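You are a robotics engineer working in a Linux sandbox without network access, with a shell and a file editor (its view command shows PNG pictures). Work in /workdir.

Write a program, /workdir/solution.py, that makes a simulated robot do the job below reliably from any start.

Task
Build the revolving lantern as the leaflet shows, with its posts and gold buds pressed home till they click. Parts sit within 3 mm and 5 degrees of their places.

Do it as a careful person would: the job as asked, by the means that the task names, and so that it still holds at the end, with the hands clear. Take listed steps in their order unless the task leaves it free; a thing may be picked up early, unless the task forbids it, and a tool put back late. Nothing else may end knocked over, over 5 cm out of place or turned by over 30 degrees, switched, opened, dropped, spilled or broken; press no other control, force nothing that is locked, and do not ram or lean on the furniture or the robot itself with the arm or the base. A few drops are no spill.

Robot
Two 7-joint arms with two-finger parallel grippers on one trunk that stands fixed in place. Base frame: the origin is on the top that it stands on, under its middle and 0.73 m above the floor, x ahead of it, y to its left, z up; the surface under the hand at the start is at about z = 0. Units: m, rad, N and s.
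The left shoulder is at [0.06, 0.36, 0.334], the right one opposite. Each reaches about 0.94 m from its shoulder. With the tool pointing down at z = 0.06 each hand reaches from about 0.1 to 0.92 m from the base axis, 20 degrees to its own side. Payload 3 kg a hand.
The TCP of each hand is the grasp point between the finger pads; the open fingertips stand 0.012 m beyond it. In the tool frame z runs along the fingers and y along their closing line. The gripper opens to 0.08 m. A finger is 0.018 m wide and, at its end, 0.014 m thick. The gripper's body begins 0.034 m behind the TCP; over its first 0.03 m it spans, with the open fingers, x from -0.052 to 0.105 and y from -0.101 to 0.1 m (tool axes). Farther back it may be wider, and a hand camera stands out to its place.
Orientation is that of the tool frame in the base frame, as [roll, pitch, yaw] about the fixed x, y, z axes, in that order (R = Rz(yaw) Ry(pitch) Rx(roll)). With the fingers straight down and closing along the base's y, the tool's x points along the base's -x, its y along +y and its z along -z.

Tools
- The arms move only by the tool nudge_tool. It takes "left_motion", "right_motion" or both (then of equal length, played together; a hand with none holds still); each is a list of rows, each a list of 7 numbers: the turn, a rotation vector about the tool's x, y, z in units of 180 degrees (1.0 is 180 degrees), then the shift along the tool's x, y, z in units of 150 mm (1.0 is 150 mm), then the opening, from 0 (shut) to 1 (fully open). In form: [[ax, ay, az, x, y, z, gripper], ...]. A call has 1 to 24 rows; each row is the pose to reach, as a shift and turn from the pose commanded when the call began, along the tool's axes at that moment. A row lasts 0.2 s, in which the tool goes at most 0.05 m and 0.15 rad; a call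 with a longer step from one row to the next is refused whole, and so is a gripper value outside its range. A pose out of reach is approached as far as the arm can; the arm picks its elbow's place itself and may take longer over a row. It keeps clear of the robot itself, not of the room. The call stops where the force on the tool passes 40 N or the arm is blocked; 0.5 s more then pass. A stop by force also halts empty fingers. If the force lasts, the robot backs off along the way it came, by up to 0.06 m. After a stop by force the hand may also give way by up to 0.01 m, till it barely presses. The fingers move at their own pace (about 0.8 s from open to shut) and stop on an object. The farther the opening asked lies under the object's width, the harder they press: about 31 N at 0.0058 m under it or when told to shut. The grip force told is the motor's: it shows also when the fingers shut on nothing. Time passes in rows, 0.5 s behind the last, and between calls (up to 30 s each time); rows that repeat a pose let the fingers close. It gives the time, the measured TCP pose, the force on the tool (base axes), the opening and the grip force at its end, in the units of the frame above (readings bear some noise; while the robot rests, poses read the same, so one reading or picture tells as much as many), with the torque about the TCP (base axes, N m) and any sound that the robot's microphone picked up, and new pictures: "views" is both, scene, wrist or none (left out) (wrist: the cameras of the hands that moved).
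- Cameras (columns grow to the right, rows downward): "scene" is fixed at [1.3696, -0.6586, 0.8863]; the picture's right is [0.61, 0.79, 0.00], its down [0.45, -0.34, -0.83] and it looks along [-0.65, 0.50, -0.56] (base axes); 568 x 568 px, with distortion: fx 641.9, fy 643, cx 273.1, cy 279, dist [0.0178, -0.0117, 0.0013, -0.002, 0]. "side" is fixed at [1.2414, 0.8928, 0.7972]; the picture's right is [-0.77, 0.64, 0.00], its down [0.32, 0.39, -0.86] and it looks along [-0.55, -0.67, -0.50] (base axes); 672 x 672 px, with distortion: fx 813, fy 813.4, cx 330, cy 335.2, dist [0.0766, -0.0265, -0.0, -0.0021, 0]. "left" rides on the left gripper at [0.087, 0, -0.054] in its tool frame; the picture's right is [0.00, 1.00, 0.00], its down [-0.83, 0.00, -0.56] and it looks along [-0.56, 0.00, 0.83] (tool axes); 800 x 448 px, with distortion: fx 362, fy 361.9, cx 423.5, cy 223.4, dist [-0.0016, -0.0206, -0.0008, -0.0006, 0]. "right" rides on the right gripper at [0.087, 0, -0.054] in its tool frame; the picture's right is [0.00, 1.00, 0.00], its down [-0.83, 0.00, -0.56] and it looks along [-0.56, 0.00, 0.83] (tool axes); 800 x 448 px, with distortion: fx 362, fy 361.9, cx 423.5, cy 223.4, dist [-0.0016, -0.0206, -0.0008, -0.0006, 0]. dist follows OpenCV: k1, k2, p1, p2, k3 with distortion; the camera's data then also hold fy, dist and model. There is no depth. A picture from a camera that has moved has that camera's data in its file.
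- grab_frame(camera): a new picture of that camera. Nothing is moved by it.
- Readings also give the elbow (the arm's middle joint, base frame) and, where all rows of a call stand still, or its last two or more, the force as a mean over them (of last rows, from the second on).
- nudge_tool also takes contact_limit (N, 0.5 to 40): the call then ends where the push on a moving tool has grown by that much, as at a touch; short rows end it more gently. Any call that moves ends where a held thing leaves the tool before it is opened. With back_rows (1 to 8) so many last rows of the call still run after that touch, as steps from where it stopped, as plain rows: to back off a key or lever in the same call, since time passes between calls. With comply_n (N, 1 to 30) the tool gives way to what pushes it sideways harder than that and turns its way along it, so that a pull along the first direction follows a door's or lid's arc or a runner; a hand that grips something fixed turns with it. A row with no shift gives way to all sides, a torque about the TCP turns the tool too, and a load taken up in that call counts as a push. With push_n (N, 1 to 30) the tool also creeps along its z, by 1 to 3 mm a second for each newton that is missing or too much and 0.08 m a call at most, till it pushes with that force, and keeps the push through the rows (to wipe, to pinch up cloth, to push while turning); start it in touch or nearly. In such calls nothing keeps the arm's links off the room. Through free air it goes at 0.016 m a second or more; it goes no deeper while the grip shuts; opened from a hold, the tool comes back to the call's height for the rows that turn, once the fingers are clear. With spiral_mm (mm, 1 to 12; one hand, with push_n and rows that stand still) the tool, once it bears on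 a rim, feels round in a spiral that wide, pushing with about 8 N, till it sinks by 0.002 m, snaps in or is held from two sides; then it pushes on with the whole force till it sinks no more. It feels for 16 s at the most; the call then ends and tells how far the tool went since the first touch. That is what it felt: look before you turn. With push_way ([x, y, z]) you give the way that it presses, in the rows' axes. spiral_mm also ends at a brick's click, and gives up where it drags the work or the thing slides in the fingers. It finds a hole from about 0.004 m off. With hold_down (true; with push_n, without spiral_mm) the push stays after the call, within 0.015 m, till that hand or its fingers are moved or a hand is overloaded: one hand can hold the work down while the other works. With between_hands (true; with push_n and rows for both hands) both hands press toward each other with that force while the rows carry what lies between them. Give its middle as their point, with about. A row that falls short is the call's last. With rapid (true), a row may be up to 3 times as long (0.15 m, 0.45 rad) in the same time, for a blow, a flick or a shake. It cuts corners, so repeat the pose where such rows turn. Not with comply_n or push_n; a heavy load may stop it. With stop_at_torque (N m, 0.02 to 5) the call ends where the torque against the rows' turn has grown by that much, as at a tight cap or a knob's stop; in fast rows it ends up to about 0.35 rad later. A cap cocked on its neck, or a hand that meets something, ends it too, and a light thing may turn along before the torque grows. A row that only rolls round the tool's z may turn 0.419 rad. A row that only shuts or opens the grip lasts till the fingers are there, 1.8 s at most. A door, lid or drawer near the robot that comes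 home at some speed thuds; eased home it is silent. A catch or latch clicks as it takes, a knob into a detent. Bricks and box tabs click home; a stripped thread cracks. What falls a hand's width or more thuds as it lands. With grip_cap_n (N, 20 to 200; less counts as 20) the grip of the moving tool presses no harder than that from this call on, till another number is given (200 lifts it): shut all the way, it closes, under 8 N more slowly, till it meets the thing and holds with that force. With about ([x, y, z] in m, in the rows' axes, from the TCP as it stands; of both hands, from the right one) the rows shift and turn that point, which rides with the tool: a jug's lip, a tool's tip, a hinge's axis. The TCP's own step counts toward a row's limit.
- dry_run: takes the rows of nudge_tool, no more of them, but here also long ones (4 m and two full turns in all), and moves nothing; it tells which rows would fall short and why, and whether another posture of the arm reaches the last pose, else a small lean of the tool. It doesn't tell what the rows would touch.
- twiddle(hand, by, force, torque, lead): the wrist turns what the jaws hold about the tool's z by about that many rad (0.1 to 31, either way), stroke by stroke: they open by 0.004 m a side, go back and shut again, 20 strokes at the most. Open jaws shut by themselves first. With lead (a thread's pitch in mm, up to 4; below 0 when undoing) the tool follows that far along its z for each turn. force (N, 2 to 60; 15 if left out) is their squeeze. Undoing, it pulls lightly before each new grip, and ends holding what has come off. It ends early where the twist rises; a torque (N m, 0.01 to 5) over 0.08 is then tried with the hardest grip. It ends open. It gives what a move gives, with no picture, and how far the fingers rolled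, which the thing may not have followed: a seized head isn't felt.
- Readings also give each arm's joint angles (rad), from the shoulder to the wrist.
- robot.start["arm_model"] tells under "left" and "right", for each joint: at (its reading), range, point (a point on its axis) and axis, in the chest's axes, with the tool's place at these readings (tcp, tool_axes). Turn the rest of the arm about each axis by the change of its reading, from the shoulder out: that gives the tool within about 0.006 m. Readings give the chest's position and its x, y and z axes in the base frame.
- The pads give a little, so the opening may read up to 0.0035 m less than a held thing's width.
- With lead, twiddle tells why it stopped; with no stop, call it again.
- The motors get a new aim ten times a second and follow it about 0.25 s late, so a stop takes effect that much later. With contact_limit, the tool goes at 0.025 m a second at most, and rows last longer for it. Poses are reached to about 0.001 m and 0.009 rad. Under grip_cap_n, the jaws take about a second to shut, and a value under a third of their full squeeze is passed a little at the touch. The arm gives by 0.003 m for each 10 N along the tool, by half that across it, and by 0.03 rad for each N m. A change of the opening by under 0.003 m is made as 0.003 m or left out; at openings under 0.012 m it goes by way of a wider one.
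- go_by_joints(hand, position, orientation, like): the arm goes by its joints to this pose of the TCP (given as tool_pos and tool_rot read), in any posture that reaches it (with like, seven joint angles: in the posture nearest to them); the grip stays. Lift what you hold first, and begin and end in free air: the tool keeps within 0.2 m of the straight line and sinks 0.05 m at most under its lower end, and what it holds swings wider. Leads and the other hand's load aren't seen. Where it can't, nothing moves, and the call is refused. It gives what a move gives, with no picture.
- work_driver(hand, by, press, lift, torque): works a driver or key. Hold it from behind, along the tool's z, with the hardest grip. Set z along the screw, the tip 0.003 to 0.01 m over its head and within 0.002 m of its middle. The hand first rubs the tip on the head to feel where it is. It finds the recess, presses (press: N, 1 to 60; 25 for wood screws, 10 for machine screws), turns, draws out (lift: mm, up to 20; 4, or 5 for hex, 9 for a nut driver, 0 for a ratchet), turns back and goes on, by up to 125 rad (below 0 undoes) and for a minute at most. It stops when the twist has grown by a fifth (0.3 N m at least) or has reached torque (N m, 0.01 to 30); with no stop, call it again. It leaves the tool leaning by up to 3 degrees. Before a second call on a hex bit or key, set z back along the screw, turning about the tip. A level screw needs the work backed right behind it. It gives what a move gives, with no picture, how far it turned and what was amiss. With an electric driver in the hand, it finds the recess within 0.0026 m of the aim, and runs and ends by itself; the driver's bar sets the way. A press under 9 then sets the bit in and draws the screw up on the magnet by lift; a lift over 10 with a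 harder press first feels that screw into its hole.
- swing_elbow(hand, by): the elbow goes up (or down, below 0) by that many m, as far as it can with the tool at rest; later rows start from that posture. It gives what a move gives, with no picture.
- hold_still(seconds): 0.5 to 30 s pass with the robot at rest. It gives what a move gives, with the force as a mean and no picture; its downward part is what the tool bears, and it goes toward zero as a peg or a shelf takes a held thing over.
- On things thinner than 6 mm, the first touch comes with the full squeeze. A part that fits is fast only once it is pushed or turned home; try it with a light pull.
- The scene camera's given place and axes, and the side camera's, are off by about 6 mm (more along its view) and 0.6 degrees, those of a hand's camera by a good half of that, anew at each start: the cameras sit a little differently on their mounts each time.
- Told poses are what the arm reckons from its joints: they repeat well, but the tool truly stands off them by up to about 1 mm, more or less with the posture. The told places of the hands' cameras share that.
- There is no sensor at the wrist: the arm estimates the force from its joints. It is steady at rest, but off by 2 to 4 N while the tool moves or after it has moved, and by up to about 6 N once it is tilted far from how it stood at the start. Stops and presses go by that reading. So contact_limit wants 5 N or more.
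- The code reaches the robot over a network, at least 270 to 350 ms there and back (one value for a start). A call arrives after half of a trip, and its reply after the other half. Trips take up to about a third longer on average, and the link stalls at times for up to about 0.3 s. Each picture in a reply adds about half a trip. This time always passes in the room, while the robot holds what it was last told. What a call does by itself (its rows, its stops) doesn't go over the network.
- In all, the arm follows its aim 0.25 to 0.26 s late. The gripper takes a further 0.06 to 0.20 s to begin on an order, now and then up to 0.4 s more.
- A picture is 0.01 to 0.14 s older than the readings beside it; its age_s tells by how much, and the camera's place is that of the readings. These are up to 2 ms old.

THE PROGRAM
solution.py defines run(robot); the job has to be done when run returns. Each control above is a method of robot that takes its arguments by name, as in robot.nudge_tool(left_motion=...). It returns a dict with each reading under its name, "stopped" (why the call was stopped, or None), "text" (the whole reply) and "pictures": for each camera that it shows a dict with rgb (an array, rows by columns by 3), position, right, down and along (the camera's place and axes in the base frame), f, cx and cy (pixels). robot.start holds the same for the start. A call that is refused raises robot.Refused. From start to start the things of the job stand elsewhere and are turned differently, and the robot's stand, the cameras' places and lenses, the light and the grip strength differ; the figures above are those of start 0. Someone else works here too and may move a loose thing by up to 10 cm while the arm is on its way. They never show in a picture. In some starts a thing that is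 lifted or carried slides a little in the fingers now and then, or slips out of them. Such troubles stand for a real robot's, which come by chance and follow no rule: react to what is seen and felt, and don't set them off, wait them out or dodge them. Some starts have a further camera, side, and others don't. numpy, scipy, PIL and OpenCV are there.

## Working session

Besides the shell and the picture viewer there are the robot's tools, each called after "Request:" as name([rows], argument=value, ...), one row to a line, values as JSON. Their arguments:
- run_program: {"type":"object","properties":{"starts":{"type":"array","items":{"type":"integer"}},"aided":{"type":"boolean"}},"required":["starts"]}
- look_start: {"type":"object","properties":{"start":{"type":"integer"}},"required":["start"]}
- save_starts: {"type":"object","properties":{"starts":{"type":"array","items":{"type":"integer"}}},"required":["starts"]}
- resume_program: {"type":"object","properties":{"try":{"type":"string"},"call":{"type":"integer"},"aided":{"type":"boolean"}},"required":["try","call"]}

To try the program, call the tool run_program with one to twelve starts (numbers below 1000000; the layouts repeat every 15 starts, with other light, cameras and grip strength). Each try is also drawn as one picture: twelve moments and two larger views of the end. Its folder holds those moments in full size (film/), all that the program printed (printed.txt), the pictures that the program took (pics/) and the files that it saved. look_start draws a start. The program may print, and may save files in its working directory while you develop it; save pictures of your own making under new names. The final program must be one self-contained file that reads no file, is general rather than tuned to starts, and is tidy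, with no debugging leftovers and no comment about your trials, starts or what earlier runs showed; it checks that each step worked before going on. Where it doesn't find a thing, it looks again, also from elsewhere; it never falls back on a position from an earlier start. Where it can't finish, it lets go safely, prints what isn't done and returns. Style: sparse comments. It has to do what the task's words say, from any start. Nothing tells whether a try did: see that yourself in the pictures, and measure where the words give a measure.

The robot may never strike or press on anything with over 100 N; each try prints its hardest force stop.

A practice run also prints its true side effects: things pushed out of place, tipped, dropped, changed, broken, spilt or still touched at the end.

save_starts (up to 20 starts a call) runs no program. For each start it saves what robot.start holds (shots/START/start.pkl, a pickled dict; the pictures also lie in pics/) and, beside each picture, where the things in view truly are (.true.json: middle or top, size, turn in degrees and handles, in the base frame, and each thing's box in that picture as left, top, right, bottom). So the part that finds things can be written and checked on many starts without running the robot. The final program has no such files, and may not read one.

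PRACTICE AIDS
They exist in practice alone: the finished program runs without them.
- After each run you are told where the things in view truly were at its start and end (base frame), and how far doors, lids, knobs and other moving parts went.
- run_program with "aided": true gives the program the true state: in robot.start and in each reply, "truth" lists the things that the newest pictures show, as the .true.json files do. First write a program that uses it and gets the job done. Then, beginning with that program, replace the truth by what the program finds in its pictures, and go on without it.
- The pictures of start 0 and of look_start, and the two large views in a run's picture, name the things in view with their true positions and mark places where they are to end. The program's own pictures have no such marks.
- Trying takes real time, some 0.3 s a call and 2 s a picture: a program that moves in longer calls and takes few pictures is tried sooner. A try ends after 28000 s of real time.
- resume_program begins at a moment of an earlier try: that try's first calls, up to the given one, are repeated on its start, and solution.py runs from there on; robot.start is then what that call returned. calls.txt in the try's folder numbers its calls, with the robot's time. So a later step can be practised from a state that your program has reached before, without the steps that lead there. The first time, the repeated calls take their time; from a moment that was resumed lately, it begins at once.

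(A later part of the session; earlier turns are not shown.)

```bash
cd /workdir && cat dev/src/a_core.py dev/src/b_kin.py dev/src/h_arm.py
```

```text
"""Builds the revolving lantern: posts, lamp, drum, screens, top frame, buds."""
import itertools
import re
from contextlib import suppress
from dataclasses import dataclass
from functools import lru_cache

import cv2
import numpy as np
from numpy.linalg import inv
from scipy import ndimage
from scipy.spatial import cKDTree
from scipy.spatial.transform import Rotation

X, Y, Z = np.eye(3)
DEG = np.pi / 180
CORNERS = np.array([[-1, 1], [1, 1], [1, -1], [-1, -1]])


class Trouble(Exception):
    """A step did not work."""


class NoWay(Trouble):
    """A move could not be begun."""


class FellShort(Trouble):
    """A move ended at the arm's limits."""


# ---------------------------------------------------------------- geometry

def unit(v):
    v = np.asarray(v, float)
    return v / np.maximum(np.linalg.norm(v, axis=-1, keepdims=True), 1e-12)


def rot(v):
    return cv2.Rodrigues(np.asarray(v, float))[0]


def rotvec(R):
    return Rotation.from_matrix(R[:3, :3]).as_rotvec()


def pose(p=(0, 0, 0), R=None):
    T = np.eye(4)
    T[:3, 3] = p
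    if R is not None:
        T[:3, :3] = R[:3, :3]
    return T


def spin(v):
    return pose(R=rot(v))


def upright(p, yaw=0.0):
    return pose(p, rot(Z * yaw))


def pointing(p, axis):
    """A pose at p whose z lies along axis and whose y is level."""
    axis = unit(axis)
    return pose(p, rot(Z * np.arctan2(axis[1], axis[0])) @ rot(Y * np.arccos(np.clip(axis[2], -1, 1))))


def carry(T, points):
    return np.asarray(points, float) @ T[:3, :3].T + T[:3, 3]


def shifted(T, d):
    return pose(T[:3, 3] + d, T)


def at(T):
    return T[:3, 3]


def yaw_of(T):
    return np.arctan2(T[1, 0], T[0, 0])


def tilt_of(T):
    return np.arccos(np.clip(T[2, 2], -1, 1))


def gap(a, b):
    return np.linalg.norm(np.asarray(a)[:2] - np.asarray(b)[:2])


def wrap(angle, period=2 * np.pi):
    return (angle + period / 2) % period - period / 2


def angle_between(A, B):
    return np.linalg.norm(rotvec(inv(A) @ B))


def twist_between(A, B):
    """The turn about its own z that brings A nearest to B."""
    R = inv(A) @ B
    return np.arctan2(R[1, 0] - R[0, 1], R[0, 0] + R[1, 1])


def roll_pitch_yaw(T):
    """Angles about the fixed axes; also right at a pitch of 90 degrees."""
    yaw = yaw_of(T)
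    R = rot(-Z * yaw) @ T[:3, :3]
    return [np.arctan2(-R[1, 2], R[1, 1]), np.arctan2(-R[2, 0], R[0, 0]), yaw]


def hand_pose(p, yaw=0.0, pitch=0.0, roll=0.0):
    """Fingers down; at yaw 0 the camera is on the robot's side, and pitch raises it."""
    return pose(p, rot(Z * yaw) @ rot(Y * pitch) @ rot(X * roll) @ np.diag([-1.0, 1, -1]))


# ---------------------------------------------------------------- arm model

def box(x, y, z):
    """Centre and half sizes from three ranges in mm; a single number means plus and minus."""
    spans = np.array([(-r, r) if np.isscalar(r) else r for r in (x, y, z)]) / 1000
    return np.array([spans.mean(1), (spans[:, 1] - spans[:, 0]) / 2])


def box_corners(boxes, signs=np.array(list(itertools.product((-1, 1), repeat=3)))):
    return (boxes[:, None, 0] + boxes[:, None, 1] * signs).reshape(-1, 3)


def box_distance(boxes, points):
    if not len(points):
        return np.inf
    d = np.abs(points[:, None] - boxes[:, 0]) - boxes[:, 1]
    return (np.linalg.norm(np.maximum(d, 0), axis=2) + np.minimum(d.max(2), 0)).min()


HAND_BOXES = np.array([
    box(21, 102, (-64, -34)), box(32, 102, (-126, -64)),
    box((-52, -20), 22, (-86, -36)), box((70, 106), 18, (-80, -36)), box((30, 85), 10, (-110, -65)),
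    box(46, 46, (-165, -100)), box(42, 92, (-160, -110))])


@lru_cache
def finger_boxes(opening):
    w = opening * 500
    return np.array([box(half, sorted((s * w, s * (w + thick))), z) for s in (-1, 1)
                     for half, thick, z in ((9, 14, (0, 12)), (9, 18, (-12, 0)), (11, 26, (-34, -12)))])


class Kinematics:
    """Forward and inverse kinematics of one arm, for many postures at once."""
    LOW_MARGIN = np.array([0.16, 0.16, 0.16, 0.5, 0.16, 0.16, 0.16])
    HIGH_MARGIN = np.array([0.16, 0.16, 0.16, 0.06, 0.16, 0.16, 0.16])
    SPARED = np.array([1, 1, 1, 0.2, 1, 1, 1])

    def __init__(self, model, chest):
        self.ref = np.array(model['at'])
        self.low, self.high = np.array(model['range']).T
        self.points = carry(chest, model['point'])
        self.axes = unit(model['axis']) @ chest[:3, :3].T
        self.tool = chest @ pose(model['tcp'], Rotation.from_matrix(np.array(model['tool_axes']).T).as_matrix())
        self.cross = np.array([np.cross(np.eye(3), a) for a in self.axes])

    def forward(self, q):
        """Tool poses, joint points and joint axes."""
        q = np.atleast_2d(q) - self.ref
        T = np.tile(np.eye(4), (len(q), 1, 1))
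        points, axes = [], []
        for p, a, K, angle in zip(self.points, self.axes, self.cross, q.T[:, :, None, None]):
            points.append(T[:, :3, :3] @ p + T[:, :3, 3])
            axes.append(T[:, :3, :3] @ a)
            R = np.eye(3) + np.sin(angle) * K + (1 - np.cos(angle)) * (K @ K)
            T[:, :3, 3] = points[-1] - T[:, :3, :3] @ R @ p
            T[:, :3, :3] = T[:, :3, :3] @ R
        return T @ self.tool, np.stack(points, 1), np.stack(axes, 1)

    def strain(self, q):
        """Cost of a posture and its gradient: elbow up, wrist straight, away from the limits."""
        weight = np.array([0.0, 0.0, 0.5, 0.0, 0.05, 0.0, 0.02])
        off = q - (self.low + self.high) / 2
        over = np.sign(off) * np.maximum(np.abs(off) - (self.high - self.low) / 2 + 0.6, 0)
        return (weight * off ** 2 + 4 * over ** 2).sum(-1), 2 * weight * off + 8 * over

    def inverse(self, targets, seeds, relax=True, spare=0.0, rounds=40):
        """Postures for the targets, and whether each one got there well inside the limits."""
        q = np.array(seeds, float)
        for k in range(rounds + 1):
            T, points, axes = self.forward(q)
            turn = Rotation.from_matrix(targets[:, :3, :3] @ T[:, :3, :3].transpose(0, 2, 1)).as_rotvec()
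            error = np.c_[targets[:, :3, 3] - T[:, :3, 3], 0.3 * turn]
            if k == rounds or not relax and np.abs(error).max() < 1e-5:
                break
            J = np.concatenate([np.cross(axes, T[:, None, :3, 3] - points), 0.3 * axes], 2)
            solve = J @ np.linalg.inv(J.transpose(0, 2, 1) @ J + 2e-4 * np.eye(6))
            drift = -0.25 * self.strain(q)[1] * (relax and k < rounds - 6)
            step = drift + np.einsum('nij,nj->ni', solve, error - np.einsum('nij,ni->nj', J, drift))
            step /= np.maximum(np.abs(step).max(1, keepdims=True) / 0.4, 1)
            q = np.clip(q + step, self.low + 0.05, self.high - 0.05)
        leeway = np.minimum(q - self.low - self.LOW_MARGIN, self.high - self.HIGH_MARGIN - q)
        return q, (leeway > spare * self.SPARED).all(1) & (np.linalg.norm(error, axis=1) < 5e-4)

    def postures(self, targets, near, spare=0.0):
        """Elbow-up postures that reach the poses, as (cost, number of the pose, joints), the best first."""
        wrists = [(0.0, -2.4), (0.0, -0.8), (0.0, 0.8), (1.4, -2.0), (-1.4, -2.0), (1.4, 0.4), (-1.4, 0.4)]
        number = np.repeat(np.arange(len(targets)), len(wrists))
        reach = np.array(targets)[number, :3, 3] - self.points[0]
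        swing = np.arctan2(reach[:, 1], reach[:, 0]) * np.sign(self.axes[0, 2])
        seeds = np.tile([[0.0, 0.2, 0.0, 2.1, roll, 1.0, twist] for roll, twist in wrists], (len(targets), 1))
        seeds[:, 0] = swing
        q, good = self.inverse(np.array(targets)[number], seeds, spare=spare)
        good &= (np.abs(q[:, 2]) < 0.75 - 3 * spare) & (np.abs(q[:, 0] - swing) < 1.4 - spare)
        cost = self.strain(q)[0] + 0.02 * ((q - near) ** 2).sum(1) + 2 * (reach[:, :2] ** 2).sum(1)
        cost += 6 * np.maximum(q[:, 3] - 2.55, 0)
        found = []
        for k in np.flatnonzero(good)[np.argsort(cost[good])]:
            if all(n != number[k] or np.abs(q[k] - other).max() > 0.3 for _, n, other in found):
                found.append((cost[k], number[k], q[k]))
        return found

    def outward(self, tool):
        return unit((at(tool) - self.points[0]) * (1, 1, 0))

    def gates(self, tool, q, level):
        """Yields poses at a level, about over the tool's, to which the arm slides without folding up; with postures."""
        for d in (0, 0.06, -0.06, 0.12, 0.18):
            way = Z * max(level - at(tool)[2], 0) + self.outward(tool) * d
            line = np.array([shifted(tool, s * way) for s in (0.2, 0.4, 0.7, 1)])
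            postures, good = self.inverse(line, [q] * len(line), relax=False)
            if good[-1] and postures[-1, 3] < 2.85 and postures[:, 3].max() < max(q[3], 2.96):
                yield line[-1], postures[-1]

    def balls(self, q):
        """Balls round the wrist, forearm and upper arm: centres (n, k, 3) and radii (k)."""
        T, points, axes = self.forward(q)
        shoulder, elbow, wrist, along = points[:, 0], points[:, 3], points[:, 5], T[:, :3, 2]
        bulge = -np.sign(self.points[0, 1]) * axes[:, 5]
        sway = np.clip(0.15 / (np.abs(np.atleast_2d(q)[:, 5:6]) + 0.01), 0, 0.8)  # a straight wrist rolls freely
        centres = [T[:, :3, 3] - d * along for d in (0.175, 0.215)] + [wrist - 0.025 * bulge]
        centres += [wrist + 0.085 * (np.cos(sway) * bulge + s * np.sin(sway) * np.cross(bulge, axes[:, 4]))
                    for s in (-1, 1)]
        centres += [wrist + s * (elbow - wrist) + d * bulge
                    for s, d in zip((0.2, 0.4, 0.6, 0.8, 1), (0.06, 0.04, 0.015, 0, 0))]
        centres += [shoulder + s * (points[:, 2] - shoulder) for s in (0.4, 0.6, 0.8, 1.0)]
        return np.stack(centres, 1), np.array([52, 55, 64, 68, 68, 68, 72, 75, 75, 90, 105, 105, 105, 105]) / 1000


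# ---------------------------------------------------------------- the arms

FLOOR = 0.11          # an empty hand stays above any part that may have been moved
LOADED_FLOOR = 0.035  # a part is carried low


class Link:
    """The robot's controls, with the newest readings and whether a click was heard."""

    def __init__(self, robot):
        self.robot, self.readings, self.clicked = robot, robot.start, False

    def call(self, control, **arguments):
        try:
            self.readings = getattr(self.robot, control)(**arguments)
        except self.robot.Refused as refusal:
            raise NoWay(f'{control} was refused: {refusal}') from None
        self.clicked |= bool(re.search('heard:.*(snap|click)', self.readings['text']))
        return self.readings


class Arm:
    """One arm, with the pose and opening that it was last told.

    load is the part that it holds, in the tool's frame; grasp and width are its pose and width as gripped."""

    def __init__(self, link, side):
        start = link.readings
        self.link, self.side, self.sign = link, side, 1 if side == 'left' else -1
        chest = pose(start['chest position'], np.array(start['chest axes']).T)
        self.model = Kinematics(start['arm_model'][side], chest)
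        self.aim, self.opening = self.tool, 0.08
        self.load = self.grasp = self.width = None
        self.camera = Camera(start['pictures'][side], self.tool)
        self.told_mount = self.camera.mount

    def read(self, name):
        return self.link.readings[f'{self.side}_{name}']

    @property
    def tool(self):
        return pose(self.read('tool_pos'), Rotation.from_euler('xyz', self.read('tool_rot')).as_matrix())

    @property
    def joints(self):
        return np.array(self.read('joint angles'))

    @property
    def empty(self):
        return self.read('opening') < 0.0015

    @property
    def held(self):
        return Part(self.load.kind, self.aim @ self.load.pose)

    @property
    def body(self):
        boxes = np.r_[HAND_BOXES, finger_boxes(self.read('opening'))]
        return Thing(Shape([brick(PLAIN, *b) for b in boxes], spacing=0.015, skin=0.02), self.tool)

    def row(self, turn=(0, 0, 0), shift=(0, 0, 0)):
        return np.r_[np.divide(turn, np.pi), np.divide(shift, 0.15), min(self.opening / 0.08, 1)].tolist()

    def view(self, picture, blockers):
        tool = pose(self.read('tool_pos'), Camera(picture, np.eye(4)).mount @ inv(self.told_mount))
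        return View(self.camera, picture['rgb'], tool, self.read('opening'), blockers)

    def check_load(self):
        if self.load and self.read('opening') < max(self.width - 0.004, 0.0015):
            self.width = self.read('opening')
            raise Trouble(f'the {self.load.kind.name} has slipped' + ' out' * self.empty)

    def slide(self, target, step=0.012, limit=None, rest=0):
        """Moves in a straight line; with a limit, only till it touches. Tells whether it got there."""
        start, move = self.aim, inv(self.aim) @ target
        turn, shift = rotvec(move), at(move)
        count = int(np.clip(np.ceil(max(np.linalg.norm(shift) / step, np.linalg.norm(turn) / 0.1)), 1, 24 - rest))
        shares = np.minimum(np.arange(1, count + rest + 1) / count, 1)
        options = {'contact_limit': limit} if limit else {}
        reply = self.link.call('nudge_tool', **{self.side + '_motion': [self.row(s * turn, s * shift) for s in shares]},
                               **options)
        self.aim = target
        if 'out of reach' in reply['text'] and np.linalg.norm(at(self.tool) - at(target)) > 0.004:
            self.aim = self.tool
            raise FellShort(f'the {self.side} arm fell short')
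        if reply['stopped']:
            share = carry(inv(start), at(self.tool)) @ shift / max(shift @ shift, 1e-12)
            on_line = start @ pose(share * shift, rot(np.clip(share, 0, 1) * turn))
            self.aim = on_line if limit else self.tool
        self.check_load()
        if reply['stopped'] and not limit:
            raise Trouble(f'the {self.side} arm was stopped: {reply["stopped"]}')
        return not reply['stopped']

    def descend(self, target):
        """Comes to the target from above, so that friction leaves the joints as it will on the way further down."""
        if at(self.aim)[2] < at(target)[2] + 0.008:
            self.slide(shifted(target, Z * 0.01))
        if not self.slide(target, step=0.004, limit=10) and at(self.tool)[2] > at(target)[2] + 0.002:
            self.slide(shifted(self.aim, Z * 0.03))
            raise Trouble(f'the {self.load.kind.name} touched too early')

    def grip(self, opening):
        self.opening = opening
        self.link.call('nudge_tool', **{self.side + '_motion': [self.row()]})

    def jump(self, target, q):
        reply = self.link.call('go_by_joints', hand=self.side, position=at(target).tolist(),
                               orientation=[float(angle) for angle in roll_pitch_yaw(target)], like=q.tolist())
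        self.aim = self.tool if reply['stopped'] else target
        self.check_load()
        if reply['stopped']:
            raise Trouble(f'the {self.side} arm was stopped: {reply["stopped"]}')

    def straight(self, room, start, end, q):
        """Whether the straight move between two poses is clear, begun in the posture q."""
        move = inv(start) @ end
        tools = np.array([start @ pose(s * at(move), rot(s * rotvec(move))) for s in np.linspace(0.1, 1, 10)])
        least = min(room.passage(self, start), room.passage(self, end), 0.015) - 0.001
        if any(room.passage(self, tool) < least for tool in tools):
            return False
        line, good = self.model.inverse(tools[4:], [q] * 6, relax=False)
        return good.all() and room.arm(self.model, line) > 0.004

    def gate(self, room, tool, q, level):
        """Where the hand gets to a level from a pose and posture by a clear, straight move; None if nowhere."""
        return next(((end, posture) for end, posture in self.model.gates(tool, q, level)
                     if gap(at(end), at(tool)) < 0.01 or self.straight(room, tool, end, q)), None)

    def routes(self, room, target, postures):
        """Yields clear ways to the target as poses with postures: one to rise to, then those of a joint move."""
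        floor, starts = LOADED_FLOOR if self.load else FLOOR, {}
        for q in postures + [q for _, _, q in self.model.postures([target], self.joints)]:
            for level in np.arange(min(at(self.aim)[2], at(target)[2]), 0.55, 0.025):
                over = np.array([shifted(T, Z * max(level - at(T)[2], 0)) for T in (self.aim, target)])
                if min(room.passage(self, T, floor) for T in over) < 0.02 or room.arm(self.model, q) < 0.004:
                    continue
                if level not in starts:
                    starts[level] = (self.gate(room, self.aim, self.joints, level)
                                     or (over[0], self.model.inverse(over[:1], [self.joints], relax=False)[0][0]))
                (start, first), (end, last) = starts[level], self.gate(room, target, q, level) or (None, q)
                line = np.linspace(first, last, 25)
                tools = self.model.forward(line)[0]
                if (end is not None and room.arm(self.model, line) > 0.015
                        and all(room.passage(self, T, floor) > 0.02 for T in tools)):
                    step = 24 // min(int(np.abs(last - first)[:6].max() / 1.1) + 1, 4)
                    yield [(start, first), *zip(tools[step:-1:step], line[step:-1:step]), (end, last)]

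    def unfold(self, room):
        """Moves the hand away from the shoulder, for when the robot's own body bars the way up."""
        for turn, rise in itertools.product((0, 0.6, -0.6, 1.2, -1.2), (0.1, 0.05, 0.01)):
            end = shifted(self.aim, rot(Z * turn) @ self.model.outward(self.aim) * 0.07 + Z * rise)
            if self.straight(room, self.aim, end, self.joints):
                with suppress(FellShort):
                    self.slide(end)
                    return

    def cross(self, room, target, postures):
        """Gets near the target by the joints; where the robot refuses one way or rises otherwise, by another."""
        refusals = 0
        for _ in range(5):
            route = next(itertools.islice(self.routes(room, target, postures), 2 * refusals, None), None)
            if not route:
                break
            (start, first), *legs = route
            try:
                if not np.allclose(self.aim, start, atol=1e-3):
                    self.slide(start, step=0.03)
                if np.abs(self.joints - first).max() < 0.3:
                    for tool, q in legs:
                        self.jump(tool, q)
                    return
            except FellShort:
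                self.unfold(room)
            except NoWay:
                refusals += 1
        raise NoWay(f'the {self.side} arm has no clear way')

    def travel(self, room, target, like=None):
        """Goes to a pose, if possible in the posture that follows from a given one."""
        near = np.linalg.norm(at(target) - at(self.aim)) < 0.15 and angle_between(self.aim, target) < 0.6
        postures = []
        if like is not None:
            (own, wanted), good = self.model.inverse(np.array([target, target]), [self.joints, like], relax=False)
            if good[1]:
                postures, near = [wanted], near and np.abs(own - wanted).max() < 0.2
        if not (near and self.straight(room, self.aim, target, self.joints)):
            self.cross(room, target, postures)
        if not np.allclose(self.aim, target, atol=2e-4):
            self.slide(target)
```

```bash
cd /workdir && cat dev/src/c_shapes.py dev/src/e_search.py; cat dev/t35.py dev/dbg.py
```

```text
# ---------------------------------------------------------------- shapes

TABLE, RED, MAROON, PINK, YELLOW, GOLD, WOOD, WHITE, GREEN, DARK, PLAIN = range(-1, 10)


class Solid:
    """A convex body of one colour, made of stacked polygons."""

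    def __init__(self, colour, rings):
        self.colour, self.rings = colour, rings
        ahead = np.roll(rings, -1, 1)
        sides = unit(np.cross(ahead[:-1] - rings[:-1], rings[1:] - rings[:-1]))
        cap = np.broadcast_to(Z, rings[:1].shape)
        faces = np.r_[-cap, sides, cap]
        self.normals = np.r_[[-Z, Z], sides.reshape(-1, 3)]
        self.offsets = (self.normals * np.r_[rings[[0, -1], 0], rings[:-1].reshape(-1, 3)]).sum(1)
        # Each edge: its two ends and the normals of its two faces.
        self.edges = np.r_[np.stack([rings, ahead, faces[:-1], faces[1:]], 2),
                           np.stack([rings[:-1], rings[1:], np.roll(sides, 1, 1), sides], 2)].reshape(-1, 4, 3)


def brick(colour, centre, half):
    return Solid(colour, np.array([[centre + half * (i, j, k) for i, j in CORNERS[::-1]] for k in (-1, 1)]))


def block(colour, x, y, z):
    return brick(colour, *box(x, y, z))


def rod(colour, profile, centre=(0, 0), sides=20):
    """A round body from (radius, height) pairs in mm."""
    angle = np.linspace(0, 2 * np.pi, sides, endpoint=False)
    circle = np.c_[np.cos(angle), np.sin(angle)] * (1 + (np.pi / sides) ** 2 / 4)
    return Solid(colour, np.array([np.c_[centre + r * circle, np.full(sides, z)] for r, z in profile]) / 1000)


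class Shape:
    """Solids joined into one part, with points along their edges and over their skin."""

    def __init__(self, solids, spacing=0.004, skin=0.008):
        self.solids = solids
        self.colours = np.array([s.colour for s in solids])
        self.normals = np.concatenate([s.normals for s in solids])
        self.offsets = np.concatenate([s.offsets for s in solids])
        self.first = np.cumsum([0] + [len(s.offsets) for s in solids[:-1]])
        spans = np.array([(s.rings.min((0, 1)), s.rings.max((0, 1))) for s in solids])
        self.boxes = np.stack([spans.mean(1), (spans[:, 1] - spans[:, 0]) / 2], 1)
        low, high = spans[:, 0].min(0), spans[:, 1].max(0)
        self.middle, self.radius = (low + high) / 2, np.linalg.norm(high - low) / 2

        edges = np.concatenate([s.edges for s in solids])
        owner = np.repeat(np.arange(len(solids)), [len(s.edges) for s in solids])
        run = edges[:, 1] - edges[:, 0]
        count = np.ceil(np.linalg.norm(run, axis=1) / spacing).astype(int)
        index = np.repeat(np.arange(len(edges)), count)
        share = np.concatenate([(np.arange(n) + 0.5) / n for n in count])
        self.points = edges[index, 0] + share[:, None] * run[index]
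        self.runs, self.faces, self.owner = (run / count[:, None])[index], edges[index, 2:], owner[index]

        grid = np.stack(np.meshgrid(*[np.linspace(a, b, int((b - a) / skin) + 2) for a, b in zip(low, high)]), -1)
        grid = grid.reshape(-1, 3)
        depth = np.maximum.reduceat(grid @ self.normals.T - self.offsets, self.first, 1).min(1)
        cloud = np.r_[edges[:, 0], self.points, grid[(depth < 1e-4) & (depth > -skin)]]
        self.cloud = cloud[np.unique(np.round(cloud / spacing), axis=0, return_index=True)[1]]

    def cast(self, origin, rays):
        """Distance along each ray to the first solid that it meets, and that solid's number."""
        slope = rays @ self.normals.T
        reach = (self.offsets - self.normals @ origin) / np.where(slope == 0, 1e-12, slope)
        enter = np.maximum.reduceat(np.where(slope < 0, reach, -np.inf), self.first, 1)
        leave = np.minimum.reduceat(np.where(slope >= 0, reach, np.inf), self.first, 1)
        enter[(enter > leave) | (enter < 0)] = np.inf
        return enter.min(1), enter.argmin(1)


class Thing:
    """A shape at a place."""

    def __init__(self, shape, place):
        self.shape, self.pose = shape, place

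    def moved(self, move):
        return Thing(self.shape, move @ self.pose)

    @property
    def middle(self):
        return carry(self.pose, self.shape.middle)

    @property
    def cloud(self):
        return carry(self.pose, self.shape.cloud)

    @property
    def bottom(self):
        return self.cloud[:, 2].min()


def screen_shape(colour):
    return Shape([block(colour, 54.5, 0.4, (9, 131))] + [block(WOOD, 54.5, 2, z) for z in ((0, 9), (131, 140))]
                 + [block(WOOD, x, 2, (0, 140)) for x in ((-63.5, -54.5), (54.5, 63.5))])


# The kit, in mm. Each part's origin is the middle of its underside; the base's and the tray's, of their top.
TRAY_TOP, BASE_TOP, FRAME_TOP, PITCH = 0.012, 0.040, 0.190, 0.068
BASE = Shape([block(RED, 85, 85, (-0.2, 0)), block(PLAIN, 85, 85, (-20, -0.2)), rod(PLAIN, [(22, 0), (22, 8)])]
             + [block(DARK, (x - 5.4, x + 5.4), (y - 5.4, y + 5.4), (-1, 0.03)) for x, y in CORNERS * 68],
             spacing=0.003)
POST = Shape([block(MAROON, sorted((2.75 * x, 8 * x)), sorted((2.75 * y, 8 * y)), (14, 154)) for x, y in CORNERS]
             + [block(WOOD, 5, 5, (0, 14)), block(MAROON, 4, 4, (14, 154)),
                rod(WOOD, [(3.5, 154), (3.5, 171), (2, 176)], sides=12)])
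YELLOW_SCREEN, PINK_SCREEN = screen_shape(YELLOW), screen_shape(PINK)
LAMP = Shape([rod(WHITE, [(18, 0), (18, 24), (8, 27)]), rod(GOLD, [(8, 27), (8, 66), (4.5, 78)], sides=16),
              rod(PLAIN, [(2, 78), (2, 112)], sides=8)])
DRUM = Shape([rod(GOLD, [(45.5, 83), (45.5, 86)]), rod(PLAIN, [(46, 0), (46, 83)], sides=32),
              rod(GREEN, [(46.05, 2), (46.05, 8.5)], sides=32), rod(GREEN, [(46.05, 74), (46.05, 81)], sides=32),
              rod(PLAIN, [(8, 86), (8, 105)], sides=12)], spacing=0.006)
FRAME_BARS = [(82, span) for span in ((-82, -54), 7, (54, 82))]
FRAME = Shape([block(colour, *spans, z) for colour, z in ((RED, (7.8, 8)), (PLAIN, (0, 7.8)))
               for bar in FRAME_BARS for spans in (bar, bar[::-1])]
              + [rod(PLAIN, [(4.4, 7), (4.4, 8.03)], c, sides=12) for c in CORNERS * 68]
              + [rod(GOLD, [(10.5, 8), (10.5, 32), (9, 34)])])
BUD = Shape([rod(GOLD, [(9.5, 0), (11, 1.5), (11, 14), (8, 22), (0.7, 30)], sides=16)], spacing=0.002, skin=0.005)
TRAY = Shape([block(WOOD, 160, 430, (-12, 0)), block(WOOD, (-160, -152), 430, (0, 8))], spacing=0.006, skin=1)
LEAFLET = Shape([block(WHITE, (-1, 0), 210, (0, 30)), block(WHITE, (-1, 0), 210, (30, 297))], spacing=0.008, skin=0.012)
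COUNTER = Shape([block(PLAIN, 300, (0, 50), (0, 85)), block(PLAIN, 300, (50, 150), (0, 170))],
                spacing=0.015, skin=0.015)
POST_RACK = Shape([block(WOOD, 15, 28, (-2, 14))])
SCREEN_RACK = Shape([block(WOOD, span, 28, (-4, 20)) for span in ((-50, -32), (32, 50))])


# ---------------------------------------------------------------- searching

CELL = 0.004


def cover(view, things):
    """For each pixel, the height in cm of the tallest known thing that shows there; fingers count as 255."""
    patches = [(255, carry(view.tool, box_corners(b[None] + [[0], [0.002]]))) for b in view.fingers]
    for thing in (*things, *view.blockers):
        for solid in thing.shape.solids:
            corners = carry(thing.pose, solid.rings.reshape(-1, 3))
            patches.append((max(int(corners[:, 2].max() * 100) + 1, 0), corners))
    heights, seen = np.zeros(view.camera.size[::-1], np.uint8), view.pose
    for height, corners in sorted(patches, key=lambda patch: patch[0]):
        if ((corners - at(seen)) @ seen[:3, 2]).min() > 0.005:
            cv2.fillConvexPoly(heights, cv2.convexHull(view.project(corners).astype(np.int32)), height)
    return cv2.dilate(heights, np.ones((5, 5), np.uint8))


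def slices(shape, marks, stance):
    """Yields level cuts through the marked solids: colour, height and each solid's points from above."""
    for colour in set(shape.colours[marks].tolist()):
        clouds = [carry(stance, shape.points[shape.owner == k]) for k in marks if shape.colours[k] == colour]
        low, high = np.percentile(np.concatenate(clouds)[:, 2], (0, 100))
        top = max((low + high) / 2, high - 0.012)
        for z in np.arange(top, low - 1e-6, -0.05) if colour == MAROON else [top]:
            yield colour, z, [plan for cloud in clouds if len(plan := cloud[np.abs(cloud[:, 2] - z) < 0.013, :2])]


class Chart:
    """Maps of how much each place looks like a colour, over the views that have it clear of known things."""

    def __init__(self, views, known, low, high, table=(-np.inf, np.inf)):
        self.views, self.covers, self.maps = views, [cover(view, known) for view in views], {}
        self.table, self.lines = table, [np.arange(a, b, CELL) for a, b in zip(low, high)]
        self.grid = np.stack(np.meshgrid(*self.lines, [0.0]), -1)[:, :, 0]

    def map(self, colour, z):
        """The sum of likenesses and the number of views at each place."""
        key = colour, round(z / CELL)
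        if key not in self.maps:
            points = self.grid + Z * key[1] * CELL
            total, count = self.maps[key] = np.zeros((2, *points.shape[:2]), np.float32)
            for view, heights in zip(self.views, self.covers):
                uv = view.project(points).astype(np.float32)
                clear = cv2.remap(heights, uv, None, cv2.INTER_NEAREST, borderValue=255) < max(z * 100, 0.5)
                if z < 0.03:
                    eye = at(view.pose)
                    behind = (eye + (points - eye) * eye[2] / (eye[2] - z))[..., :2]
                    clear &= ((behind > self.table[0]) & (behind < self.table[1])).all(-1)
                total[clear] += likeness(view.sample(uv)[clear], colour)
                count += clear
        return self.maps[key]

    def match(self, shape, marks, stance):
        """How well the marked solids of a shape in this stance stand out from their surroundings at each place."""
        scores = []
        for colour, z, plans in slices(shape, marks, stance):
            half = int(np.abs(np.concatenate(plans)).max() / CELL) + 5
            inside = np.zeros((2 * half + 1, 2 * half + 1), np.uint8)
            for plan in plans:
                cv2.fillConvexPoly(inside, cv2.convexHull(((plan / CELL + half) * 16).astype(np.int32)), 1, shift=4)
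            if colour == GREEN:
                inside -= cv2.erode(inside, np.ones((3, 3), np.uint8))
            ring = cv2.dilate(inside, np.ones((7, 7), np.uint8)) - inside
            total, count = self.map(colour, z)
            wide = cv2.morphologyEx(total / (count + 0.01), cv2.MORPH_OPEN, np.ones_like(inside))
            (inner, seen), (outer, seen_round) = (
                [cv2.filter2D(m, -1, mask / mask.sum()) for m in (total - wide * count, count)]
                for mask in (inside, ring))
            scores.append(np.clip(inner / (seen + 0.3) - outer / (seen_round + 0.01), 0, 1))
        return np.prod(scores, 0) ** (1 / len(scores))

    def peaks(self, shape, marks, stances, count):
        """The likeliest places, each as its stances with the best first."""
        scores = np.array([self.match(shape, marks, stance) for stance in stances])
        best = scores.max(0)
        rows, columns = np.nonzero((best == ndimage.maximum_filter(best, 9)) & (best > 0.02))
        for k in np.argsort(-best[rows, columns])[:count]:
            around = tuple(slice(max(i - 3, 0), i + 4) for i in (rows[k], columns[k]))
            local = scores[(slice(None), *around)].reshape(len(stances), -1)
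            places = self.grid[around].reshape(-1, 3)[local.argmax(1)]
            yield [shifted(stances[s], places[s]) for s in np.argsort(-local.max(1))]


def best_views(thing, views, count):
    """The views that show most of a thing, and largest."""
    points = thing.cloud[::len(thing.shape.cloud) // 20]
    merit = np.array([view.shows(points).mean() / np.linalg.norm(at(view.pose) - thing.middle) for view in views])
    return [views[k] for k in np.argsort(-merit)[:count] if merit[k] > 0]


def identify(guesses, views, known, spread):
    """Fits each guess at one thing; gives the best of them and its support."""
    views, results = best_views(guesses[0], views, 10), []
    for guess in guesses:
        move, share = fit([guess], views, known, spread, reaches=(14, 7, 4, 2.5))
        results.append((share, guess.moved(move)))
    share, thing = max(results, key=lambda result: result[0])
    return thing, share


def right_way_round(post, views):
    """A fallen post, turned end for end if the tenon's short, square end shows where its peg was taken to be."""
    ends = carry(post.pose, np.outer((0.003, -0.004, 0.165, 0.172), Z)) + Z * 0.004
    steps = [np.diff(view.sample(view.project(ends)[None])[0].reshape(2, 2, 3), axis=1)
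             for view in best_views(post, views, 6)]
    foot, head = np.median(np.linalg.norm(steps, axis=(2, 3)), 0)
    return post.pose if foot > head else post.pose @ pose(Z * 0.168, rot(Y * np.pi))


def resting(shape, heights, tilts=(0,), turns=(0,), axis=Y):
    """Poses of a shape that rests at these heights with its middle over the origin; angles in degrees."""
    poses = [spin(Z * turn * DEG) @ spin(axis * tilt * DEG) for tilt in tilts for turn in turns]
    return [shifted(p, np.r_[-carry(p, shape.middle)[:2], z - carry(p, shape.cloud)[:, 2].min()])
            for p in poses for z in np.atleast_1d(heights)]
# planning for a fallen part at random places
from t17 import *
name,seed,count=sys.argv[1],int(sys.argv[2]),int(sys.argv[3]); rng=np.random.default_rng(seed)
kind=next(k for k in STEPS if name in k.name)
ims=[]
for trial in range(count):
    n=int(rng.integers(15)); j=job_of(n); sc=j.scene; t0=time.time()
    for k in STEPS[:STEPS.index(kind)+1]:
        m=len(k.seats) if k is not kind else int(rng.integers(len(k.seats)))
        for seat in k.seats[:m]: sc.loose.remove(sc.parts(k)[0]); sc.lantern.append(Thing(k.shape,sc.base@seat))
    for p in sc.parts(kind)[1:]: sc.loose.remove(p)
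    part=sc.parts(kind)[0]; room=Room(sc,sc.things(part,sc.tray)); seat=kind.seats[m]
    while True:
        c=at(sc.base)+[rng.uniform(-.14,.14),rng.uniform(-.35,.25),0]; c[2]=0
        P=shifted(resting(kind.shape,TRAY_TOP+1e-4,[100.3 if kind is LAMPS else 90],[rng.uniform(0,360)],X if 'screen' in name else Y)[0],c); cl=carry(P,kind.shape.cloud)
        if room.boxes(kind.shape.boxes,shifted(P,Z*.004))[0]>0.001 and cl[:,0].min()>.325 and cl[:,0].max()<.66: break
    part.pose=P; s='%d seat%d (%.0f %.0f) ax%.0f:'%(n,m,*(c-at(sc.base))[:2]*1e3,np.arctan2(P[1,2],P[0,2])/DEG); L=[]
    def shift(plan): L.append('S '+show(plan)); plan.part.pose=sc.settled(plan.part.kind,plan.place@inv(plan.grip.pose))
    def insert(plan,seat): L.append('I '+show(plan)+' h%.0f'%(at(plan.grip.pose)[2]*1e3))
    j.shift,j.insert=shift,insert
    try:
        for _ in range(4):
            if j.install(kind,seat): break
    except Trouble as t: 
        L.append('FAIL'); th=sc.things(part); pl=j.planner(part,[*kind.side_grips] if not part.stands else kind.grips,[],th); pk=pl.picks(part)
        L.append('picks %d reach %d'%(len(pk),sum(any(pl.reach(a,c)[0]<np.inf for a in j.arms) for g,c in pk)))
        im=np.full((330,500,3),255,np.uint8)
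        for t in sc.things():
            c=t.cloud; c=c[np.argsort(c[:,2])]; uv=((c[:,[1,0]]-[at(sc.base)[1]-.5,.15])*500).astype(int); ok=(uv>=0).all(1)&(uv<[500,330]).all(1)
            im[uv[ok,1],uv[ok,0]]=(0,0,255) if t is part else np.c_[220-c[ok,2]*900,220-c[ok,2]*900,220-c[ok,2]*900].clip(0,255)
        cv2.putText(im,s[:9]+L[-1],(3,325),0,.5,(0,0,0)); ims.append(im)
    print(s,' | '.join(L),'t%.0f'%(time.time()-t0),flush=True)
from lk import save
if ims: save(ims[:9],'/tmp/o%s.png'%name,3)


# ---- debug hooks
import time as _t, pickle as _pk
_LOG = open('log.txt', 'w')
_S = {'clock': 0, 'n': 0, 'truth': {}, 'views': 0}
np.set_printoptions(precision=1, suppress=True, linewidth=200)
def log(*a):
    print('%4d %6.1f %5.1f' % (_S['n'], _S['clock'], _t.process_time()), *a, file=_LOG, flush=True)
_call = Link.call
def _c(self, control, **k):
    try:
        r = _call(self, control, **k)
    except Trouble as t:
        log('   REFUSED', t); raise
    _S['clock'] = r.get('clock', 0); _S['n'] += 1
    if 'truth' in r and r['truth'] and r.get('pictures'): _S['truth'] = r['truth']
    side = k.get('hand') or ('left' if 'left_motion' in k else 'right')
    heard = re.findall('heard:[^\n]*', r['text'])
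    if r['stopped'] or heard or 'contact_limit' in k:
        log('     ', control, side, 'lim', k.get('contact_limit'), 'pos', np.array(r[side + '_tool_pos']) * 1e3, 'F', np.array(r[side + '_wrist_force']), 'open', r[side + '_opening'], (r['stopped'] or '')[:130], heard)
    return r
Link.call = _c
_H = {'post': .088, 'lamp': .056, 'drum': .0525, 'screen': .07, 'frame': .017, 'bud': .015, 'base': None}
def terr(name, P):
    key = next(k for k in _H if k in name)
    c = carry(P, Z * _H[key]) if _H[key] else at(P)
    T = [t for t in _S['truth'] if key in t['name']]
    if not T: return ''
    t = min(T, key=lambda t: np.linalg.norm(np.array(t['centre']) - c))
    return 'ERR %s tilt %.1f/%.1f' % ((c - t['centre']) * 1e3, tilt_of(P) / DEG, t.get('tilt', 0))
def _wrap(cls, name, before=None, after=None):
    f = getattr(cls, name)
    def g(self, *a, **k):
        if before: log(name, before(self, *a, **k))
        try:
            r = f(self, *a, **k)
        except Trouble as t:
            log('  !', name, t); raise
        if after: log(' ', name, '->', after(self, r, *a, **k))
        return r
    setattr(cls, name, g)
def _show(p): return '%s %s cost %.1f pick(%s y%.0f l%.0f) place(%s y%.0f l%.0f)' % (p.part.kind.name, p.arm.side, p.cost, at(p.pick) * 1e3, wrap(np.arctan2(-p.pick[0, 1], p.pick[1, 1])) / DEG, 180 - tilt_of(p.pick) / DEG, at(p.place) * 1e3, wrap(np.arctan2(-p.place[0, 1], p.place[1, 1])) / DEG, 180 - tilt_of(p.place) / DEG)
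_refit = refit
def refit(group, views, others, spread, pivot=None):
    r = _refit(group, views, others, spread, pivot)
    _S['fit'] = 'share %.2f moved %s %.1fdeg' % (r[1], (carry(r[0], group[0].middle) - group[0].middle) * 1e3, np.linalg.norm(rotvec(r[0])) / DEG)
    return r
_wrap(Job, 'survey', lambda s: '', lambda s, r: [(p.kind.name, np.round(p.middle * 1e3).astype(int).tolist(), round(tilt_of(p.pose) / DEG)) for p in s.scene.loose])
_wrap(Job, 'search', lambda s, k: [x.name for x in k], lambda s, r, k: [s.scene.missing(x) for x in k])
_wrap(Job, 'insert', lambda s, p, *a: _show(p), lambda s, r, p, *a: _S['fit'])
_wrap(Job, 'shift', lambda s, p: _show(p))
_wrap(Job, 'park', lambda s, a: a.side)
_wrap(Job, 'track_part', None, lambda s, r, p, v: _S['fit'] + ' ' + terr(p.kind.name, p.pose))
_wrap(Job, 'track_load', None, lambda s, r, a, v, *_: 'slip %s %s open %.1f ' % (at(a.load.pose @ inv(a.grasp)) * 1e3, rotvec(a.load.pose @ inv(a.grasp)) / DEG, a.read('opening') * 1e3) + terr(a.load.kind.name, r) + ' foot %s' % (at(inv(s.scene.base) @ r) * 1e3))
_wrap(Job, 'track_lantern', None, lambda s, r, *a: _S['fit'] + ' ' + terr('base', s.scene.base) + ' yaw %.2f' % (yaw_of(s.scene.base) / DEG))
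_wrap(Job, 'free_hands', lambda s: '')
_wrap(Arm, 'cross')
_wrap(Job, 'check_seated', None, lambda s, r, a, p, seat: _S['fit'] + ' off %s ' % (at(inv(s.scene.base @ seat) @ p.pose) * 1e3) + terr(p.kind.name, p.pose))
_look = Job.look
def _l(self, *arms):
    v = _look(self, *arms)
    _S['views'] += 1
    sc = self.scene
    shapes = [TRAY, LEAFLET, COUNTER, POST_RACK, SCREEN_RACK, BASE] + [k.shape for k in STEPS]
    d = dict(views=[(w.camera, w.rgb, w.tool, a.read('opening'), a.side, self.other(a).tool, self.other(a).read('opening')) for w, a in zip(v, arms)],
             table=sc.table, truth=_S['truth'], joints={a.side: a.joints for a in self.arms},
             loads={a.side: (shapes.index(a.load.shape), a.load.pose) for a in self.arms if a.load},
             **{k: [(shapes.index(t.shape), t.pose) for t in getattr(sc, k)] for k in ('fixed', 'lantern', 'loose')})
    d['views'] = [((c.mount, c.focus, c.centre, c.dist, c.size, c.tray), cv2.imencode('.png', im)[1], *r) for c, im, *r in d['views']]
    _pk.dump(d, open('look%04d.pkl' % _S['n'], 'wb'))
    return v
Job.look = _l
```

```bash
cd /workdir && cat dev/src/d_sight.py
```

```text
# ---------------------------------------------------------------- pictures

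# Ranges of log(red / green), log(green / blue) and log(red), each relative to the tray's wood.
TINTS = {RED: ((0.55, 3), (-1.2, 0.3), (-3, 0.5)), MAROON: ((0.2, 3), (-0.17, 0.22), (-4, -0.05)),
         PINK: ((0.22, 0.56), (-1, -0.25), (-1, 1)), YELLOW: ((-0.1, 0.4), (0.35, 2), (-1.2, 1)),
         GOLD: ((-0.05, 0.42), (0.1, 0.6), (-1.1, 1)), WOOD: ((-0.1, 0.22), (-0.11, 0.24), (-0.6, 1)),
         WHITE: ((-0.3, -0.03), (-0.6, -0.15), (-0.4, 1)), GREEN: ((-3, -0.14), (-0.4, 0.6), (-3, -0.2)),
         DARK: ((-1, 3), (-2, 1), (-5, -0.85)), TABLE: ((-0.18, 0.14), (-0.45, -0.02), (-3, -0.42))}


class Camera:
    """A hand camera: where it sits on the tool, and its colour balance."""

    def __init__(self, picture, tool):
        axes = np.array([picture['right'], picture['down'], picture['along']]).T
        self.mount = inv(tool) @ pose(picture['position'], Rotation.from_matrix(axes).as_matrix())
        self.focus = np.array([picture['f'], picture.get('fy', picture['f'])])
        self.centre = np.array([picture['cx'], picture['cy']])
        self.dist = np.array(picture.get('dist', np.zeros(5)), float)
        self.size = np.array(picture['rgb'].shape[1::-1])
        self.tray = np.array([190.0, 170.0, 120.0])


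class View:
    """One picture with the pose it was taken from, and what stood in its way."""

    def __init__(self, camera, rgb, tool, opening, blockers=()):
        self.camera, self.tool, self.blockers = camera, tool, blockers
        self.rgb = cv2.GaussianBlur(np.ascontiguousarray(rgb, np.uint8), (0, 0), 0.7)
        self.fingers = finger_boxes(opening)

    @property
    def pose(self):
        return self.tool @ self.camera.mount

    def project(self, points):
        """Pixels of points."""
        local = carry(inv(self.pose), points)
        x, y = np.moveaxis(local[..., :2] / np.maximum(local[..., 2:], 1e-6), -1, 0).clip(-3, 3)
        k1, k2, p1, p2, k3 = self.camera.dist
        r = np.minimum(x * x + y * y, 2.5)
        bend = 1 + r * (k1 + r * (k2 + r * k3))
        flat = np.stack([x * bend + 2 * p1 * x * y + p2 * (r + 2 * x * x),
                         y * bend + 2 * p2 * x * y + p1 * (r + 2 * y * y)], -1)
        return flat * self.camera.focus + self.camera.centre

    def shows(self, points, border=4):
        """Which points lie in the picture and clear of the fingers."""
        uv = self.project(points)
        good = ((uv > border) & (uv < self.camera.size - border)).all(-1)
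        eye = at(self.camera.mount)
        rays = carry(inv(self.tool), points) - eye
        good &= rays @ self.camera.mount[:3, 2] > 0.01
        for centre, half in self.fingers:
            a, b = [(centre + s * (half + 0.002) - eye) / np.where(rays == 0, 1e-9, rays) for s in (-1, 1)]
            enter, leave = np.minimum(a, b).max(-1), np.maximum(a, b).min(-1)
            good &= (enter > leave) | (leave < 0)
        return good

    def sample(self, uv):
        """Balanced colours at pixels; the tray is 1 in each channel."""
        rgb = cv2.remap(self.rgb, uv.astype(np.float32), None, cv2.INTER_LINEAR, borderMode=cv2.BORDER_REPLICATE)
        return rgb / self.camera.tray.astype(np.float32)


def likeness(rgb, colour):
    """How well balanced colours match one of the kit's, from 0 to 1."""
    r, g, b = np.moveaxis(np.log(np.maximum(rgb, 0) + 0.02), -1, 0)
    match = 1.0
    for value, (low, high), soft in zip((r - g, g - b, r), TINTS[colour], (0.08, 0.1, 0.2)):
        match = match * np.clip(np.minimum(value - low, high - value) / soft + 0.5, 0, 1)
    return match


def first_hit(things, eye, rays):
    """Distance, colour, thing number and solid number of what each ray meets first."""
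    far, what = np.full(len(rays), np.inf), np.full((3, len(rays)), -1)
    for k, thing in enumerate(things):
        towards = thing.middle - eye
        near = np.flatnonzero(towards @ towards - (rays @ towards).clip(0) ** 2 < thing.shape.radius ** 2)
        if len(near):
            reach, solid = thing.shape.cast(carry(inv(thing.pose), eye), rays[near] @ thing.pose[:3, :3])
            first = reach < far[near]
            near, solid = near[first], solid[first]
            far[near], what[:, near] = reach[first], (thing.shape.colours[solid], np.full(len(near), k), solid)
    return far, *what


class Outline:
    """The colour edges of a thing that a view should show, and where the picture has them."""

    def __init__(self, thing, view, others):
        shape, eye = thing.shape, at(view.pose)
        self.view = view
        facing = np.einsum('nfi,ni->nf', shape.faces, carry(inv(thing.pose), eye) - shape.points) > 0
        sharp = np.einsum('ni,ni->n', shape.faces[:, 0], shape.faces[:, 1]) < 0.5
        use = np.where(sharp, facing.any(1), facing[:, 0] != facing[:, 1]) & (shape.colours[shape.owner] != PLAIN)
        use[use] = view.shows(carry(thing.pose, shape.points[use]))
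        points, runs = carry(thing.pose, shape.points[use]), shape.runs[use] @ thing.pose[:3, :3].T
        sight, far = unit(points - eye), np.linalg.norm(points - eye, axis=1)
        across, pixel = unit(np.cross(sight, runs)), 1 / view.camera.focus[0]
        rays = unit(np.r_[sight - 1.3 * pixel * across, sight + 1.3 * pixel * across])
        hits = first_hit([thing, *others, *view.blockers], eye, rays)
        reach, colour, which, solid = (h.reshape(2, -1) for h in hits)
        own = (which == 0) & (solid == shape.owner[use])
        good = (own[0] != own[1]) & (colour[0] != colour[1]) & (reach.min(0) > far - 0.012)
        self.points, self.runs = points[good], runs[good]
        self.inner, self.outer = np.where(own[0], colour, colour[::-1])[:, good]
        self.across = (across * np.where(own[0], 1, -1)[:, None])[good]

    def measure(self, move, reach):
        """Finds each edge within reach pixels of where it is expected after the move."""
        uv, ahead, beside = self.view.project(
            carry(move, [self.points, self.points + 0.1 * self.runs, self.points + 1e-4 * self.across]))
        self.length = (np.linalg.norm(ahead - uv, axis=1) * 10).clip(0, 12)
        self.normal = unit((ahead - uv)[:, ::-1] * (1, -1))
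        self.normal *= np.sign((self.normal * (beside - uv)).sum(1))[:, None]
        steps = np.arange(-reach - 2, reach + 2.01, 0.5)
        rgb = self.view.sample(uv[:, None] + steps[:, None] * self.normal[:, None])
        change = np.linalg.norm(rgb[:, 2:] - rgb[:, :-2], axis=2)[:, 2:-2]
        before, slope, after = change[:, :-2], change[:, 1:-1], change[:, 2:]
        gate = np.zeros_like(slope)
        for colour in np.unique(self.inner):
            match = likeness(rgb[self.inner == colour], colour)
            gate[self.inner == colour] = match[:, :-8] * (1 - match[:, 8:])
        for colour in {TABLE, RED} & set(self.outer.tolist()):
            rows = (self.outer == colour) & (self.inner != DARK)
            if rows.any():
                match = likeness(rgb[rows], colour)
                gate[rows] = np.maximum(gate[rows], 0.8 * match[:, 8:] * (1 - match[:, :-8]))
        score = gate * np.minimum(slope / 0.06, 1) * (slope >= before) * (slope > after)
        merit = score * np.sqrt(slope) * np.exp(-0.7 * (steps[4:-4] / reach) ** 2)
        best = np.arange(len(uv)), merit.argmax(1)
        bow = np.minimum(before[best] - 2 * slope[best] + after[best], -1e-6)
        offset = steps[4:-4][best[1]] + np.clip(0.25 * (before[best] - after[best]) / bow, -0.25, 0.25)
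        self.found, self.trust = uv + offset[:, None] * self.normal, score[best]

    def errors(self, move, slack):
        """Errors in pixels, their weights, the points, and the errors' change with a shift of each point."""
        points = carry(move, self.points)
        error = ((self.view.project(points) - self.found) * self.normal).sum(1)
        seen = self.view.pose
        local = carry(inv(seen), points)
        pull = self.normal * self.view.camera.focus / local[:, 2:]
        pull = np.c_[pull, -(pull * local[:, :2]).sum(1) / local[:, 2]] @ seen[:3, :3].T
        return error, self.length * self.trust / (1 + (error / slack) ** 2) ** 2, points, pull


def outlines(group, views, others):
    lines = (Outline(t, view, [o for o in (*group, *others) if o is not t]) for t in group for view in views)
    return [line for line in lines if len(line.points) > 3]


def support(lines, move=np.eye(4)):
    """The share of the expected edges that the pictures have."""
    for line in lines:
        line.measure(move, 2.5)
    return sum(line.errors(move, 2.5)[1].sum() for line in lines) / (sum(line.length.sum() for line in lines) + 20)


def swelling(pull):
    """The errors' change as all outlines swell, by one pixel and by one millimetre."""
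    return np.c_[np.ones(len(pull)), np.linalg.norm(pull, axis=1) / 1000]


def fit(group, views, others, spread, pivot=None, reaches=(10, 5, 2.5)):
    """The rigid move that brings things to where the pictures have them, and its support.

    spread: how far they may be off, in mm along and degrees about the pivot's axes."""
    pivot = pose(group[0].middle) if pivot is None else pivot
    stiffness = np.diag(1 / np.r_[np.array(spread) * np.repeat([0.001, DEG], 3), 0.3, 0.2] ** 2)
    state, move = np.zeros(8), np.eye(4)
    for reach in reaches:
        lines, undo = outlines([t.moved(move) for t in group], views, others), inv(move)
        for line in lines:
            line.measure(np.eye(4), reach)
        for slack in (reach, reach / 2, reach / 2) if lines else ():
            error, weight, points, pull = map(np.concatenate, zip(*(line.errors(move @ undo, slack) for line in lines)))
            lever = np.cross(points - at(move @ pivot), pull)
            J = np.c_[pull @ pivot[:3, :3], lever @ pivot[:3, :3], swelling(pull)]
            error, weight = error + J[:, 6:] @ state[6:], weight / 6
            state -= np.linalg.solve(J.T * weight @ J + stiffness, J.T @ (weight * error) + stiffness @ state)
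            move = pivot @ pose(state[:3], rot(state[3:6])) @ inv(pivot)
    return move, support(lines, move @ undo)


def refit(group, views, others, spread, pivot=None):
    """The better of a fit that looks close by and one that looks farther."""
    fits = (fit(group, views, others, spread, pivot, reaches) for reaches in ((8, 4, 2.5), (24, 12, 5, 2.5)))
    return max(fits, key=lambda result: result[1])


def register(view, group, others, pivot):
    """Corrects a view's pose by things whose places are known."""
    move, share = fit(group, [view], others, (1, 1, 1, 0.2, 0.2, 0.2), pivot, (4, 2.5))
    if share > 0.25:
        view.tool = inv(move) @ view.tool


def balance(camera, views, base):
    """Sets the camera's colour balance by the tray round the base."""
    line = np.linspace(-0.12, 0.12, 25)
    ring = carry(base, [(x, y, TRAY_TOP - BASE_TOP) for x in line for y in line if max(abs(x), abs(y)) > 0.105])
    colours = [view.sample(view.project(ring)[None])[0, view.shows(ring)] for view in views]
    camera.tray = camera.tray * np.median(np.concatenate(colours), 0)


def calibrate(camera, views, place, others):
    """Corrects the camera's mount from several views of the base; gives the base's pose and support."""
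    stiffness = np.diag(1 / np.r_[[0.01] * 3, [0.02] * 3, 0.05, 0.05, 0.0005, 0.001, 0.001, 0.1, 0.3, 0.2] ** 2)
    state = np.zeros(14)
    for reach in (24, 16, 8, 4, 2.5, 2.5):
        lines, undo = outlines([Thing(BASE, place)], views, others), inv(place)
        for line in lines:
            line.measure(np.eye(4), reach)
        for slack in (reach, reach / 2, reach / 3) if lines else ():
            A, b = stiffness.copy(), stiffness @ state
            for line in lines:
                error, weight, points, pull = line.errors(place @ undo, slack)
                seen = line.view.pose
                J = np.c_[-pull @ seen[:3, :3], -np.cross(points - at(seen), pull) @ seen[:3, :3],
                          pull, np.cross(points - at(place), pull), swelling(pull)]
                A, b = A + J.T * weight @ J / 6, b + J.T @ (weight * (error + J[:, 12:] @ state[12:])) / 6
            step = -np.linalg.solve(A, b)
            state += step
            camera.mount = camera.mount @ pose(step[:3], rot(step[3:6]))
            place = pose(at(place) + step[6:9], rot(step[9:12]) @ place[:3, :3])
    return place, support(lines, place @ undo)
```

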